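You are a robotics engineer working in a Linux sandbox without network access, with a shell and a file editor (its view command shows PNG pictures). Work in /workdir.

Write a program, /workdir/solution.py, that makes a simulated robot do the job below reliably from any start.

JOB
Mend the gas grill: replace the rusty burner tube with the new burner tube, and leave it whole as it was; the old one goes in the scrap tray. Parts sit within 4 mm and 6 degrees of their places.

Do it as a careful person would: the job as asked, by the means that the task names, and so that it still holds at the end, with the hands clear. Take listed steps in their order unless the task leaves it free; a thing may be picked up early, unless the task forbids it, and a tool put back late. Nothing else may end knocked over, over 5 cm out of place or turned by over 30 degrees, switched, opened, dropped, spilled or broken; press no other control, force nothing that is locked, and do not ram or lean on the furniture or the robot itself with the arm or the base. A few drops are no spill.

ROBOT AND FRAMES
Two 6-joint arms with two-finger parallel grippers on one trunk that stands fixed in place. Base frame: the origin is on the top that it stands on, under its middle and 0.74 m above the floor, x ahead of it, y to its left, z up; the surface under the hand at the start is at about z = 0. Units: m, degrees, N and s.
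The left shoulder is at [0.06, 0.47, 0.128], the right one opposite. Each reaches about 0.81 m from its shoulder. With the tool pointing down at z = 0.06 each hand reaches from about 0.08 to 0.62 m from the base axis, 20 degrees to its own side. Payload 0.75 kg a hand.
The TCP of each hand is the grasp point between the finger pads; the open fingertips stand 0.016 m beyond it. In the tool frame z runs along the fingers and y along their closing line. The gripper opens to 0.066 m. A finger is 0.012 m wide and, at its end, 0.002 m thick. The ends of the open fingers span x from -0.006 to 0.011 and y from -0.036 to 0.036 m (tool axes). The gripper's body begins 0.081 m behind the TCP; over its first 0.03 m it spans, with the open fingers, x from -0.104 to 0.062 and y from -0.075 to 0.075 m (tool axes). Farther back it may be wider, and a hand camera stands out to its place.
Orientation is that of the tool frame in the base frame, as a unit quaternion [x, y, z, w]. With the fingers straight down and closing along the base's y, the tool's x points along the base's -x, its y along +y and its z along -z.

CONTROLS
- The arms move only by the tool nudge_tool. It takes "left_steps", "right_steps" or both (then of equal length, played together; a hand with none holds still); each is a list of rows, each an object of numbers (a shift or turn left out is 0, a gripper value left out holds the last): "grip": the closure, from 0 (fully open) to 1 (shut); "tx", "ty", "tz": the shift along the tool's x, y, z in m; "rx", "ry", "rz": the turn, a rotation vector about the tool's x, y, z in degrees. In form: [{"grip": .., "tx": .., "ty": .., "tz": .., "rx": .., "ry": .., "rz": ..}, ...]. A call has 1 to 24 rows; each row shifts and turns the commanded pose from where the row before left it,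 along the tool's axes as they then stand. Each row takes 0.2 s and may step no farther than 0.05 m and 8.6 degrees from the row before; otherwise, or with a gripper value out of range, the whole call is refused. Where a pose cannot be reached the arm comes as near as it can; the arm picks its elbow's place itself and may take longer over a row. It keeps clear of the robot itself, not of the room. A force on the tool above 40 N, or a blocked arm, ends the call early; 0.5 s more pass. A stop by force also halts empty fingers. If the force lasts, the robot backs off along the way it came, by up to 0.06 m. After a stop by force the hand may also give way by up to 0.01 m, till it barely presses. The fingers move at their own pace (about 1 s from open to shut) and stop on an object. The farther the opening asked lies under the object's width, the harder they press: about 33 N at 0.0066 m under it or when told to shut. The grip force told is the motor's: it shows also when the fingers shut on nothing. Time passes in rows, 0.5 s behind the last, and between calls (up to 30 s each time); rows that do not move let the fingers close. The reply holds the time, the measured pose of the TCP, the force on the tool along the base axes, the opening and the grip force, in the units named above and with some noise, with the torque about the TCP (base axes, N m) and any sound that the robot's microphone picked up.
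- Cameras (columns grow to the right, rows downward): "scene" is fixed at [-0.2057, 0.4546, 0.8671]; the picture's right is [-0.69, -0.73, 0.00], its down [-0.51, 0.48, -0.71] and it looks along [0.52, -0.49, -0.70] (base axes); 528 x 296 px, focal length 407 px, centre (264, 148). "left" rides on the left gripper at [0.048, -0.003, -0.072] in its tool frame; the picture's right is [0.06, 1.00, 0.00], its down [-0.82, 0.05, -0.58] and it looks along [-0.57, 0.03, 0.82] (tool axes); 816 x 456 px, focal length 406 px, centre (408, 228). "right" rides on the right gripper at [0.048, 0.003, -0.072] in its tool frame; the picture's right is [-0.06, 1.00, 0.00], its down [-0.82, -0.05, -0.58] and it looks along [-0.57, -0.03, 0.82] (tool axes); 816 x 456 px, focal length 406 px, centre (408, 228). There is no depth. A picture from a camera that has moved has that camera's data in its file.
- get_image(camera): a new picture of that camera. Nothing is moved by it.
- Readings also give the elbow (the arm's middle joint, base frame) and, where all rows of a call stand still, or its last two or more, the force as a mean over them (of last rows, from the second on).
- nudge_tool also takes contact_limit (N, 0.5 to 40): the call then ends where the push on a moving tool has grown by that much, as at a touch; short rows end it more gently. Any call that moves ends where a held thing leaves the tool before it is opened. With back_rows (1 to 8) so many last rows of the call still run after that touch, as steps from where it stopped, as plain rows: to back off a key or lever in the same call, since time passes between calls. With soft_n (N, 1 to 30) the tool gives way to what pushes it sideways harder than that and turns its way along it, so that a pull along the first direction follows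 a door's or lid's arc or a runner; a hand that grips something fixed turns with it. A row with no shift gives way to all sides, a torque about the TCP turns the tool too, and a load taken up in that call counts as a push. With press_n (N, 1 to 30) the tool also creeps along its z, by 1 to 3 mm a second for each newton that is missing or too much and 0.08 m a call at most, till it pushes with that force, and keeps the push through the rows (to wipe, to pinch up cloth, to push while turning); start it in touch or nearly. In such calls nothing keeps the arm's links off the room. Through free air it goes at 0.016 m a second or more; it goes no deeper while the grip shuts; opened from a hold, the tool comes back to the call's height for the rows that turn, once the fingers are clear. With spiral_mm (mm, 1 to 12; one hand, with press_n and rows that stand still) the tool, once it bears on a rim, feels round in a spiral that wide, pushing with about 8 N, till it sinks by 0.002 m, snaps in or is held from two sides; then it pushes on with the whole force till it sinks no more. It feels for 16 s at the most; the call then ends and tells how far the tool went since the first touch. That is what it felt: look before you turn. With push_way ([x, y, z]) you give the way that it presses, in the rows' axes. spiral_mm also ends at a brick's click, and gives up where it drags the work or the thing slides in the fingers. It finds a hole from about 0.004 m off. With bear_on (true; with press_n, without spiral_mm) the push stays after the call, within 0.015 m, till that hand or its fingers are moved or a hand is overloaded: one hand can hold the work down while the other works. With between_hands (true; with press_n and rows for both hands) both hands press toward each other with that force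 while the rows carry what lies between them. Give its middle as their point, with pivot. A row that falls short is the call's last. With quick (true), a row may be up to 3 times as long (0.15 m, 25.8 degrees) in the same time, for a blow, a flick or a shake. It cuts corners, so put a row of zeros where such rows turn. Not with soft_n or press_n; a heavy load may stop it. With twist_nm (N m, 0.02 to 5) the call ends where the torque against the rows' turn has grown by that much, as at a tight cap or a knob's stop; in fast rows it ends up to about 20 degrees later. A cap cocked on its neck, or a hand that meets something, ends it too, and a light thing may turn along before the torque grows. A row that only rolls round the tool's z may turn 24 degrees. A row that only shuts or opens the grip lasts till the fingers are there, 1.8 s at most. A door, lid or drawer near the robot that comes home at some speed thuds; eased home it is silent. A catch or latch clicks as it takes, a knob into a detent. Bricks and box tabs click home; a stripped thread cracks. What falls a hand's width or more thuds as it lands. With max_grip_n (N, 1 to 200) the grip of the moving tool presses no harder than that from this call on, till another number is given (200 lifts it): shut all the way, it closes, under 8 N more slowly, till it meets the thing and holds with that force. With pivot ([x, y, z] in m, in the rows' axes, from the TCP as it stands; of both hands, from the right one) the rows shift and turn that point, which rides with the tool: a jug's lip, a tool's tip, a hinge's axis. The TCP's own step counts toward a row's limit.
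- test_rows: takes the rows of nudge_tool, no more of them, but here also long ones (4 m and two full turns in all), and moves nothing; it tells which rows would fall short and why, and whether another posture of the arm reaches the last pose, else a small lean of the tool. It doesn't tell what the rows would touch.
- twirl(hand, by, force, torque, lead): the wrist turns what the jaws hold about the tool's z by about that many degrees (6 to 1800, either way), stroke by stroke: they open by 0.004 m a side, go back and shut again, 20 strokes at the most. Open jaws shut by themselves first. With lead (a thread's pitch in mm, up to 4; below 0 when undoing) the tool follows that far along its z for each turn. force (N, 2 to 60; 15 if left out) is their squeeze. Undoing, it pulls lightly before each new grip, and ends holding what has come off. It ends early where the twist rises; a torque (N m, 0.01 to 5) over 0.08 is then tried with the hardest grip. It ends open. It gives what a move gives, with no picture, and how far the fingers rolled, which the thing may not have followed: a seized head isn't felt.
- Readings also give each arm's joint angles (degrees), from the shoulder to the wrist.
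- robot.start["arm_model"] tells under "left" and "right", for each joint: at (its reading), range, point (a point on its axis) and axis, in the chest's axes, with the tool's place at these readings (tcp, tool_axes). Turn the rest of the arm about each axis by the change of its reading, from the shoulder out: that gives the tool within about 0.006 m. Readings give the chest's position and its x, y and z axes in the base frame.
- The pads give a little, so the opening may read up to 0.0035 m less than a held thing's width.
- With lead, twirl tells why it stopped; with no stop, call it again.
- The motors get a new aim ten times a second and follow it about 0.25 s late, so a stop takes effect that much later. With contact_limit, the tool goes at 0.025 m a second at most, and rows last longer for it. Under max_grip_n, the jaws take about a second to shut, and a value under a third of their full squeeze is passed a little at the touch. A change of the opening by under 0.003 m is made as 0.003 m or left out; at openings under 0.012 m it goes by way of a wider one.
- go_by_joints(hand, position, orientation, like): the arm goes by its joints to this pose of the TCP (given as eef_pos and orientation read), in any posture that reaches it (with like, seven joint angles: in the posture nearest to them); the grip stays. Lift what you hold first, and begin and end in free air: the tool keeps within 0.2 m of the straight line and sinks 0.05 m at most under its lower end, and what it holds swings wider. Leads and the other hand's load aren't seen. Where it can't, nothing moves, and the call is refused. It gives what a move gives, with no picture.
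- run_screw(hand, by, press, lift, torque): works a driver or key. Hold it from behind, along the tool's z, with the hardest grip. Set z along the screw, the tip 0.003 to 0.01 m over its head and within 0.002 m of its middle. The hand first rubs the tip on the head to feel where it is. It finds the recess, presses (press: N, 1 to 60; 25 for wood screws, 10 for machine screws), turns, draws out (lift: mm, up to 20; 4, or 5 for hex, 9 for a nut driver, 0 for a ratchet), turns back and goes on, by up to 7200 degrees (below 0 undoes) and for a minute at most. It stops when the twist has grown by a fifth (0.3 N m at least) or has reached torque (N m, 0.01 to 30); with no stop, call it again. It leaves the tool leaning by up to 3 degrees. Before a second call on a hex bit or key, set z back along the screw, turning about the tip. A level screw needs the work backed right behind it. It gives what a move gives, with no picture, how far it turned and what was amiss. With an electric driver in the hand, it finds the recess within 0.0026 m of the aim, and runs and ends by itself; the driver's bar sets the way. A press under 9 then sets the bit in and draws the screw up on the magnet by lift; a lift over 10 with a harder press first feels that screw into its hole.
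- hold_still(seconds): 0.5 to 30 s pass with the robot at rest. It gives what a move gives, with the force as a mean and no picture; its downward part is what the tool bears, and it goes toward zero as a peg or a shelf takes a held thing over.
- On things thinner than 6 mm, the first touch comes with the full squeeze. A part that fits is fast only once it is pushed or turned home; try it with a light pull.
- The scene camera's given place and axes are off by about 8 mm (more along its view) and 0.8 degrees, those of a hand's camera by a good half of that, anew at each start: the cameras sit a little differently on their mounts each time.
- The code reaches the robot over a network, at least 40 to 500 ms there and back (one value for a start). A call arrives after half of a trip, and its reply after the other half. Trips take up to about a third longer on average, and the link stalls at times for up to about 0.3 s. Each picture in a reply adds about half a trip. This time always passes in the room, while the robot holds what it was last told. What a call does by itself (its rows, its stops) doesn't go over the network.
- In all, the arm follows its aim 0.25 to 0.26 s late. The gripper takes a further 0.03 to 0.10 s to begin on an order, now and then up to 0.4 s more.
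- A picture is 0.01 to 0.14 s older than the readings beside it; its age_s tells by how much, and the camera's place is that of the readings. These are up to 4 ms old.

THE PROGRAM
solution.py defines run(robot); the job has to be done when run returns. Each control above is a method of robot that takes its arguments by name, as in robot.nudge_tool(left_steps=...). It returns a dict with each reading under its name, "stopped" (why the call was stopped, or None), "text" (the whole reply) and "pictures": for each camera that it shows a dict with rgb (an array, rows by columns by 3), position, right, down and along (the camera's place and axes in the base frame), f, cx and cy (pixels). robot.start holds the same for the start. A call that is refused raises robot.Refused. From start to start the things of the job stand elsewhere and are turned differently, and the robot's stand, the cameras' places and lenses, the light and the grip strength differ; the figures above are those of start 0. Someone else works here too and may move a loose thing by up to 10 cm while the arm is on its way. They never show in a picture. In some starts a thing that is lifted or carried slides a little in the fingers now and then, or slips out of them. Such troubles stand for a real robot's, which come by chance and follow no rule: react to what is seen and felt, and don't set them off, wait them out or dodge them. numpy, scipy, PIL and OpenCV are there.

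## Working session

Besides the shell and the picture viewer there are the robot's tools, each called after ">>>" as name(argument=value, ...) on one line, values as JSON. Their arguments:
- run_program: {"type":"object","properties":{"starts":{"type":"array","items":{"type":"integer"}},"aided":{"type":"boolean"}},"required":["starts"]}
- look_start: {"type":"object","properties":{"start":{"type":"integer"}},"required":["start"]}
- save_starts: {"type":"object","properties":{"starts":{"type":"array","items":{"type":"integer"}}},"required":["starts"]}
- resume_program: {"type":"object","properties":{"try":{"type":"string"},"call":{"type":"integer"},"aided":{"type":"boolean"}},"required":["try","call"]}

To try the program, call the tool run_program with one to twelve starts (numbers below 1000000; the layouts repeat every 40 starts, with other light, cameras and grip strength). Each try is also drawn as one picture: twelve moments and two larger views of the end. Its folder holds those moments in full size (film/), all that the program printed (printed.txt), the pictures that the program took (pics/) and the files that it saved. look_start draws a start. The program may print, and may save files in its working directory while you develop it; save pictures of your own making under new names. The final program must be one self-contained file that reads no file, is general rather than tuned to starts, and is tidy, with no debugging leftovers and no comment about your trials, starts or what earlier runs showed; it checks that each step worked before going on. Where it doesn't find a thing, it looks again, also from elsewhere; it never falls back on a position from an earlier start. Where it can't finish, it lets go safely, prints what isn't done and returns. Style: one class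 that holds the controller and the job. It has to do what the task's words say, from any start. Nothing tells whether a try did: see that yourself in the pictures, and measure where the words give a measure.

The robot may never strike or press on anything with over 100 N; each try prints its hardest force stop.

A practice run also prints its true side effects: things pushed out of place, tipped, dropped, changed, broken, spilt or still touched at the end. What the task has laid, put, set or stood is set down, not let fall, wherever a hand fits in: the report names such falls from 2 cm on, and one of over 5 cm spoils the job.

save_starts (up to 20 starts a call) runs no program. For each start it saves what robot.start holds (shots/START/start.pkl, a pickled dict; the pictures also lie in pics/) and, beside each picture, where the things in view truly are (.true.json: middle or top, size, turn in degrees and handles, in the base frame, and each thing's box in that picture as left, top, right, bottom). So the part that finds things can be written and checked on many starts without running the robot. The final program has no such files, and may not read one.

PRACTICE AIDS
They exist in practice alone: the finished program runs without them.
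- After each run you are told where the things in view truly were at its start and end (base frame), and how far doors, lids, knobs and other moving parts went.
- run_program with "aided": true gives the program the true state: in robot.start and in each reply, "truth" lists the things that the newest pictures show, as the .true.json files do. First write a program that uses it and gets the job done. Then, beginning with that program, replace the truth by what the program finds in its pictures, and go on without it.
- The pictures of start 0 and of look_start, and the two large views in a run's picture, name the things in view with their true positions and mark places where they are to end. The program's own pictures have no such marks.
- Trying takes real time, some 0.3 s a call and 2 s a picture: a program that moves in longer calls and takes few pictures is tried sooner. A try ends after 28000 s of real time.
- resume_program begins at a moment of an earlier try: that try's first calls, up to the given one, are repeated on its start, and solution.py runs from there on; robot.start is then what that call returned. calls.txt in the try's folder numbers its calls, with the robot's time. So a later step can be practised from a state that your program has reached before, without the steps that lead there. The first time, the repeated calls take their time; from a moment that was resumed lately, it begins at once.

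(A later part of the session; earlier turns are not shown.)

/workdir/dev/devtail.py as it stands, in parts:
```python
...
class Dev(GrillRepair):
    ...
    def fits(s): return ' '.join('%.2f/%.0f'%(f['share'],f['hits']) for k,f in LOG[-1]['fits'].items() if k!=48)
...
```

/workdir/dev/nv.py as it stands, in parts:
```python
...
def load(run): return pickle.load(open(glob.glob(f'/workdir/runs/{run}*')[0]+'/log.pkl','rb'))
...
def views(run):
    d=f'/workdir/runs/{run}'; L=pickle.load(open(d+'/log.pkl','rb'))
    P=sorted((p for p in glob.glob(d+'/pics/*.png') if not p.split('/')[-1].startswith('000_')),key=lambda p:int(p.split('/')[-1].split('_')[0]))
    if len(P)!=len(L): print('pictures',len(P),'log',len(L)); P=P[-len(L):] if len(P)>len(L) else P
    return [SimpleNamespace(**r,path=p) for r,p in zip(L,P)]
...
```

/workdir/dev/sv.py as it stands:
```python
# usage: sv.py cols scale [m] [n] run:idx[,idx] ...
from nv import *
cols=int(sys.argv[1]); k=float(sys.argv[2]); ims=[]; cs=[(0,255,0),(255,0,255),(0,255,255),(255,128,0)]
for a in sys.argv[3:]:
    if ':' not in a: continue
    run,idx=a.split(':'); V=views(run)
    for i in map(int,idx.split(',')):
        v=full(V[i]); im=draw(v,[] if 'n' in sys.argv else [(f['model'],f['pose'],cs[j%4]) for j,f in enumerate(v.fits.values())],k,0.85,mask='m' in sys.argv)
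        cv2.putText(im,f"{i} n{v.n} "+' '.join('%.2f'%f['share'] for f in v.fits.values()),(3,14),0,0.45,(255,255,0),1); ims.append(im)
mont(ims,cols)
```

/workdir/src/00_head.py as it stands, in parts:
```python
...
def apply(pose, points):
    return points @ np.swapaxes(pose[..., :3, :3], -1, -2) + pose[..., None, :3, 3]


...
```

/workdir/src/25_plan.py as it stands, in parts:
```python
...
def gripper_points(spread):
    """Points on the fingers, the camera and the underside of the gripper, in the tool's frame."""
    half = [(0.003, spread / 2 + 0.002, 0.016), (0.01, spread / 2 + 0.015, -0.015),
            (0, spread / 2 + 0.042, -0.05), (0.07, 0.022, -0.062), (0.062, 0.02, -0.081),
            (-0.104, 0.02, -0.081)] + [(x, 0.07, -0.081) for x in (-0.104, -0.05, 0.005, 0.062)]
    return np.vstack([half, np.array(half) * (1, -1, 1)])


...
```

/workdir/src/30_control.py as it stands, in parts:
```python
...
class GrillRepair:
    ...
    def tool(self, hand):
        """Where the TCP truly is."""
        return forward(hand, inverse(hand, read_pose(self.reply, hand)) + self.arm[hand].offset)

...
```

View /workdir/dev/a.png

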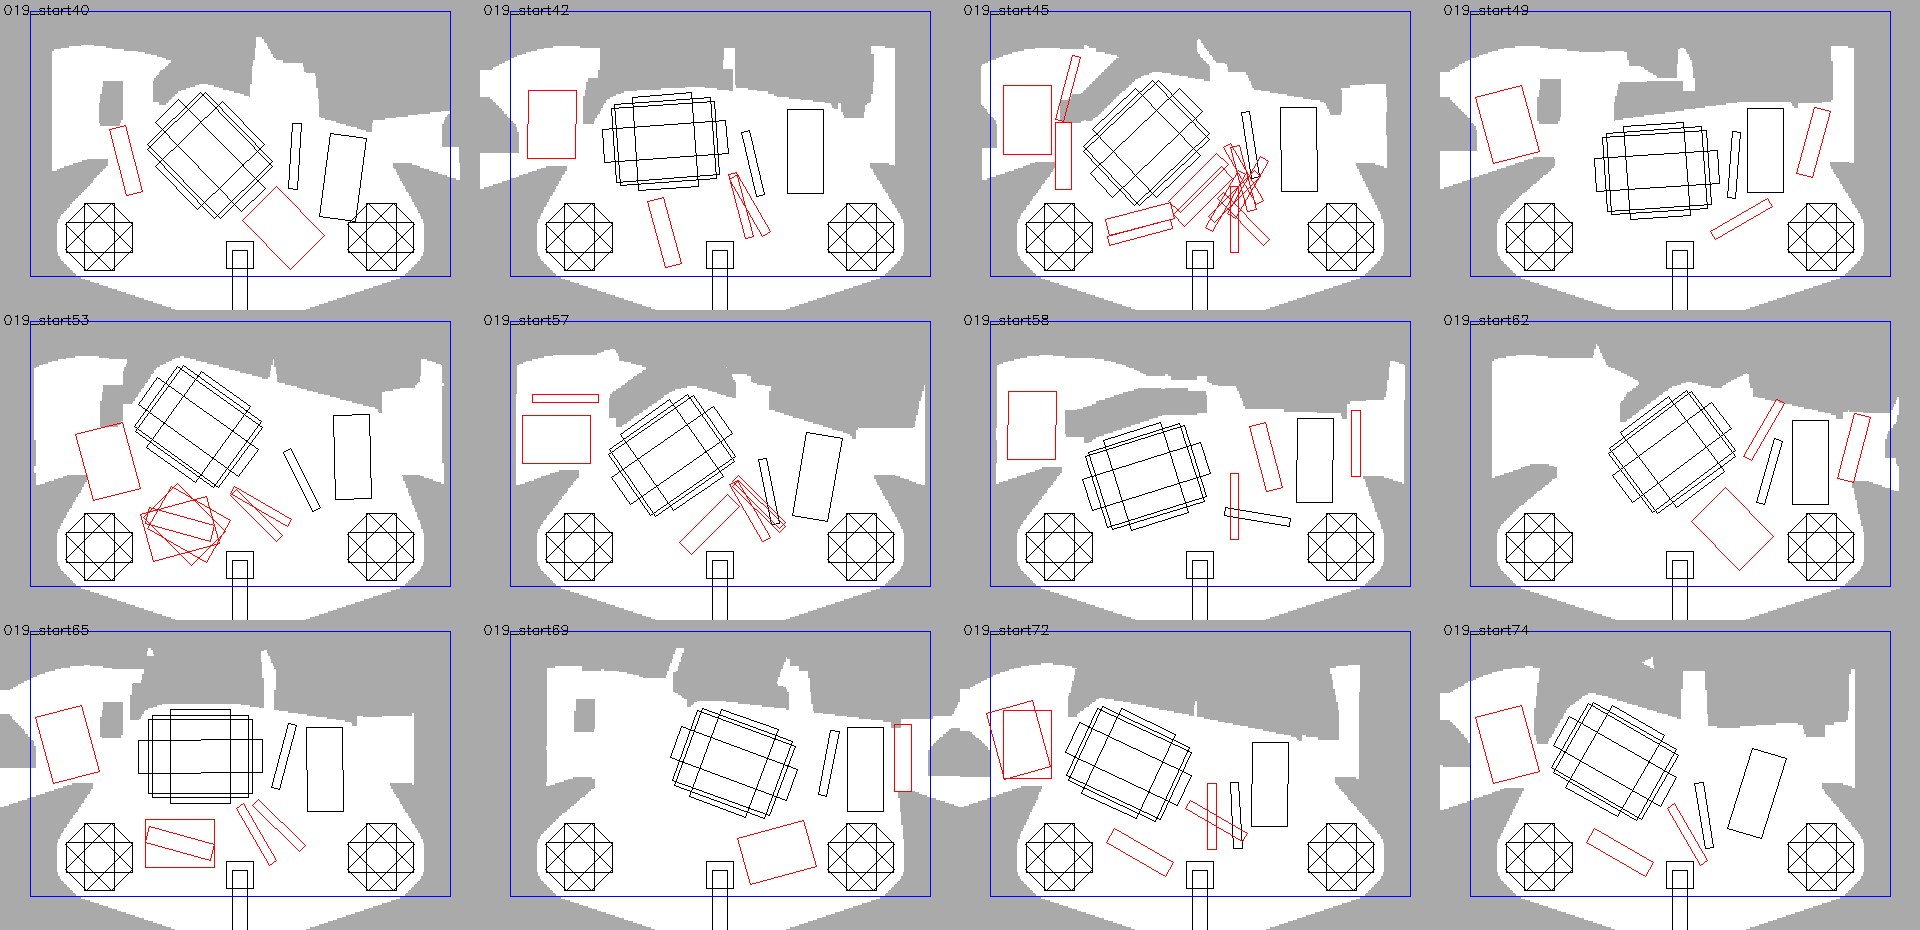

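```bash
cd /workdir/dev; python - <<'E'
from nv import *
V=views('019_start40'); last=None
for i,v in enumerate(V):
    t=[t for t in v.truth if t['name']=='scrap tray' and 'centre' in t]
    if t and t[0]['centre']!=last: last=t[0]['centre']; print(i,v.n,last,v.tool[:3,3] if v.tool is not None else '')
V=views('019_start49'); S=pickle.load(open('/workdir/runs/019_start49/state.pkl','rb')); G=S['grill']
for i in (49,51,54,57):
    v=V[i]; T=inv(G)@v.tool; f=v.fits[284]
    print(i,'tool in grill',T[:3,3]*1e3,'z axis',np.degrees(T[:3,2]),'tube axis in tool',(inv(v.tool)@f['pose']@[0,0,0.013,1])[:3]*1e3,'tube z',(inv(G)@f['pose'])[2,3]*1e3)
    print(apply(T,gripper_points(0.021)).T*1e3) if i==51 else 0
E
grep PLAN ../runs/019_start49/log.txt;  python sv.py 2 1 n 019_start49:50,51 019_start62:33,34
```

```text
0 5 [0.267, -0.344, 0.014] [0.28 0.47 0.29]
37 156 [0.27, -0.335, 0.014] [ 0.26 -0.34  0.17]
49 tool in grill [86.22  3.97 70.82] z axis [-11.97  -0.96 -56.02] tube axis in tool [-0.53  0.18  8.31] tube z 49.73462554293961
51 tool in grill [85.79  2.86 70.72] z axis [-11.83  -1.15 -56.05] tube axis in tool [-0.52  0.17  8.28] tube z 49.6693553111547
[[ 70.27  63.98  44.75  77.39  83.24  82.46  33.54  33.79  34.05  34.31  94.73 113.88 147.48 120.44 122.37 121.6  170.52 170.77 171.03 171.3 ]
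 [ -0.46  -6.85   3.84 -65.89 -57.51 108.46 108.43  54.44  -0.55 -57.54  -0.45  -6.82   3.89 -65.87 -57.49 108.48 108.5   54.52  -0.47 -57.46]
 [ 57.71  90.86 130.48 137.28 155.3  152.06 162.39 163.44 164.51 165.63  52.55  80.32 108.79 128.19 147.04 143.8  133.47 134.53 135.6  136.71]]
54 tool in grill [87.47  2.96 70.34] z axis [-11.82  -0.54 -56.06] tube axis in tool [-0.49  0.17  8.35] tube z 49.22921265146369
57 tool in grill [84.9   3.6  70.46] z axis [-11.6   -0.24 -56.11] tube axis in tool [-0.42  0.16  8.39] tube z 49.29932261456835
[57 v16] PLAN grate table -> table left 3.5 (-0 p16 r0 y0) (0.435 0.575 0.000 yaw -75 tilt 0.0)
[90 v23] PLAN heat shield table -> table right 0.8 (+90 p14 r0 y-1) (0.375 -0.445 0.000 yaw -105 tilt 0.0)
[123 v30] PLAN rusty tube tray -> tray right 0.5 (+90 p14 r3 y-0) (0.349 -0.284 0.006 yaw -90 tilt 0.2)
[123 v30] PLAN rusty tube tray -> tray right 0.5 (+90 p14 r3 y-0) (0.349 -0.284 0.006 yaw -90 tilt 0.2)
[156 v38] PLAN new tube seat -> seat right 7.7 (+90 p0 r10 y-0) (0.289 -0.007 0.045 yaw -86 tilt 0.2)
[237 v59] PLAN new tube table -> table right 2.8 (+90 p0 r10 y-0) (0.120 -0.205 0.000 yaw 30 tilt 0.0)
[255 v63] PLAN new tube seat -> seat right 1.0 (+90 p14 r0 y0) (0.289 -0.007 0.045 yaw -86 tilt 0.2)
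[293 v71] PLAN heat shield seat -> seat right 0.6 (+90 p14 r0 y-1) (0.286 -0.007 0.075 yaw -86 tilt 0.2)
[331 v79] PLAN grate seat -> seat left 3.0 (-0 p16 r0 y0) (0.286 -0.006 0.108 yaw -86 tilt 0.4)
```

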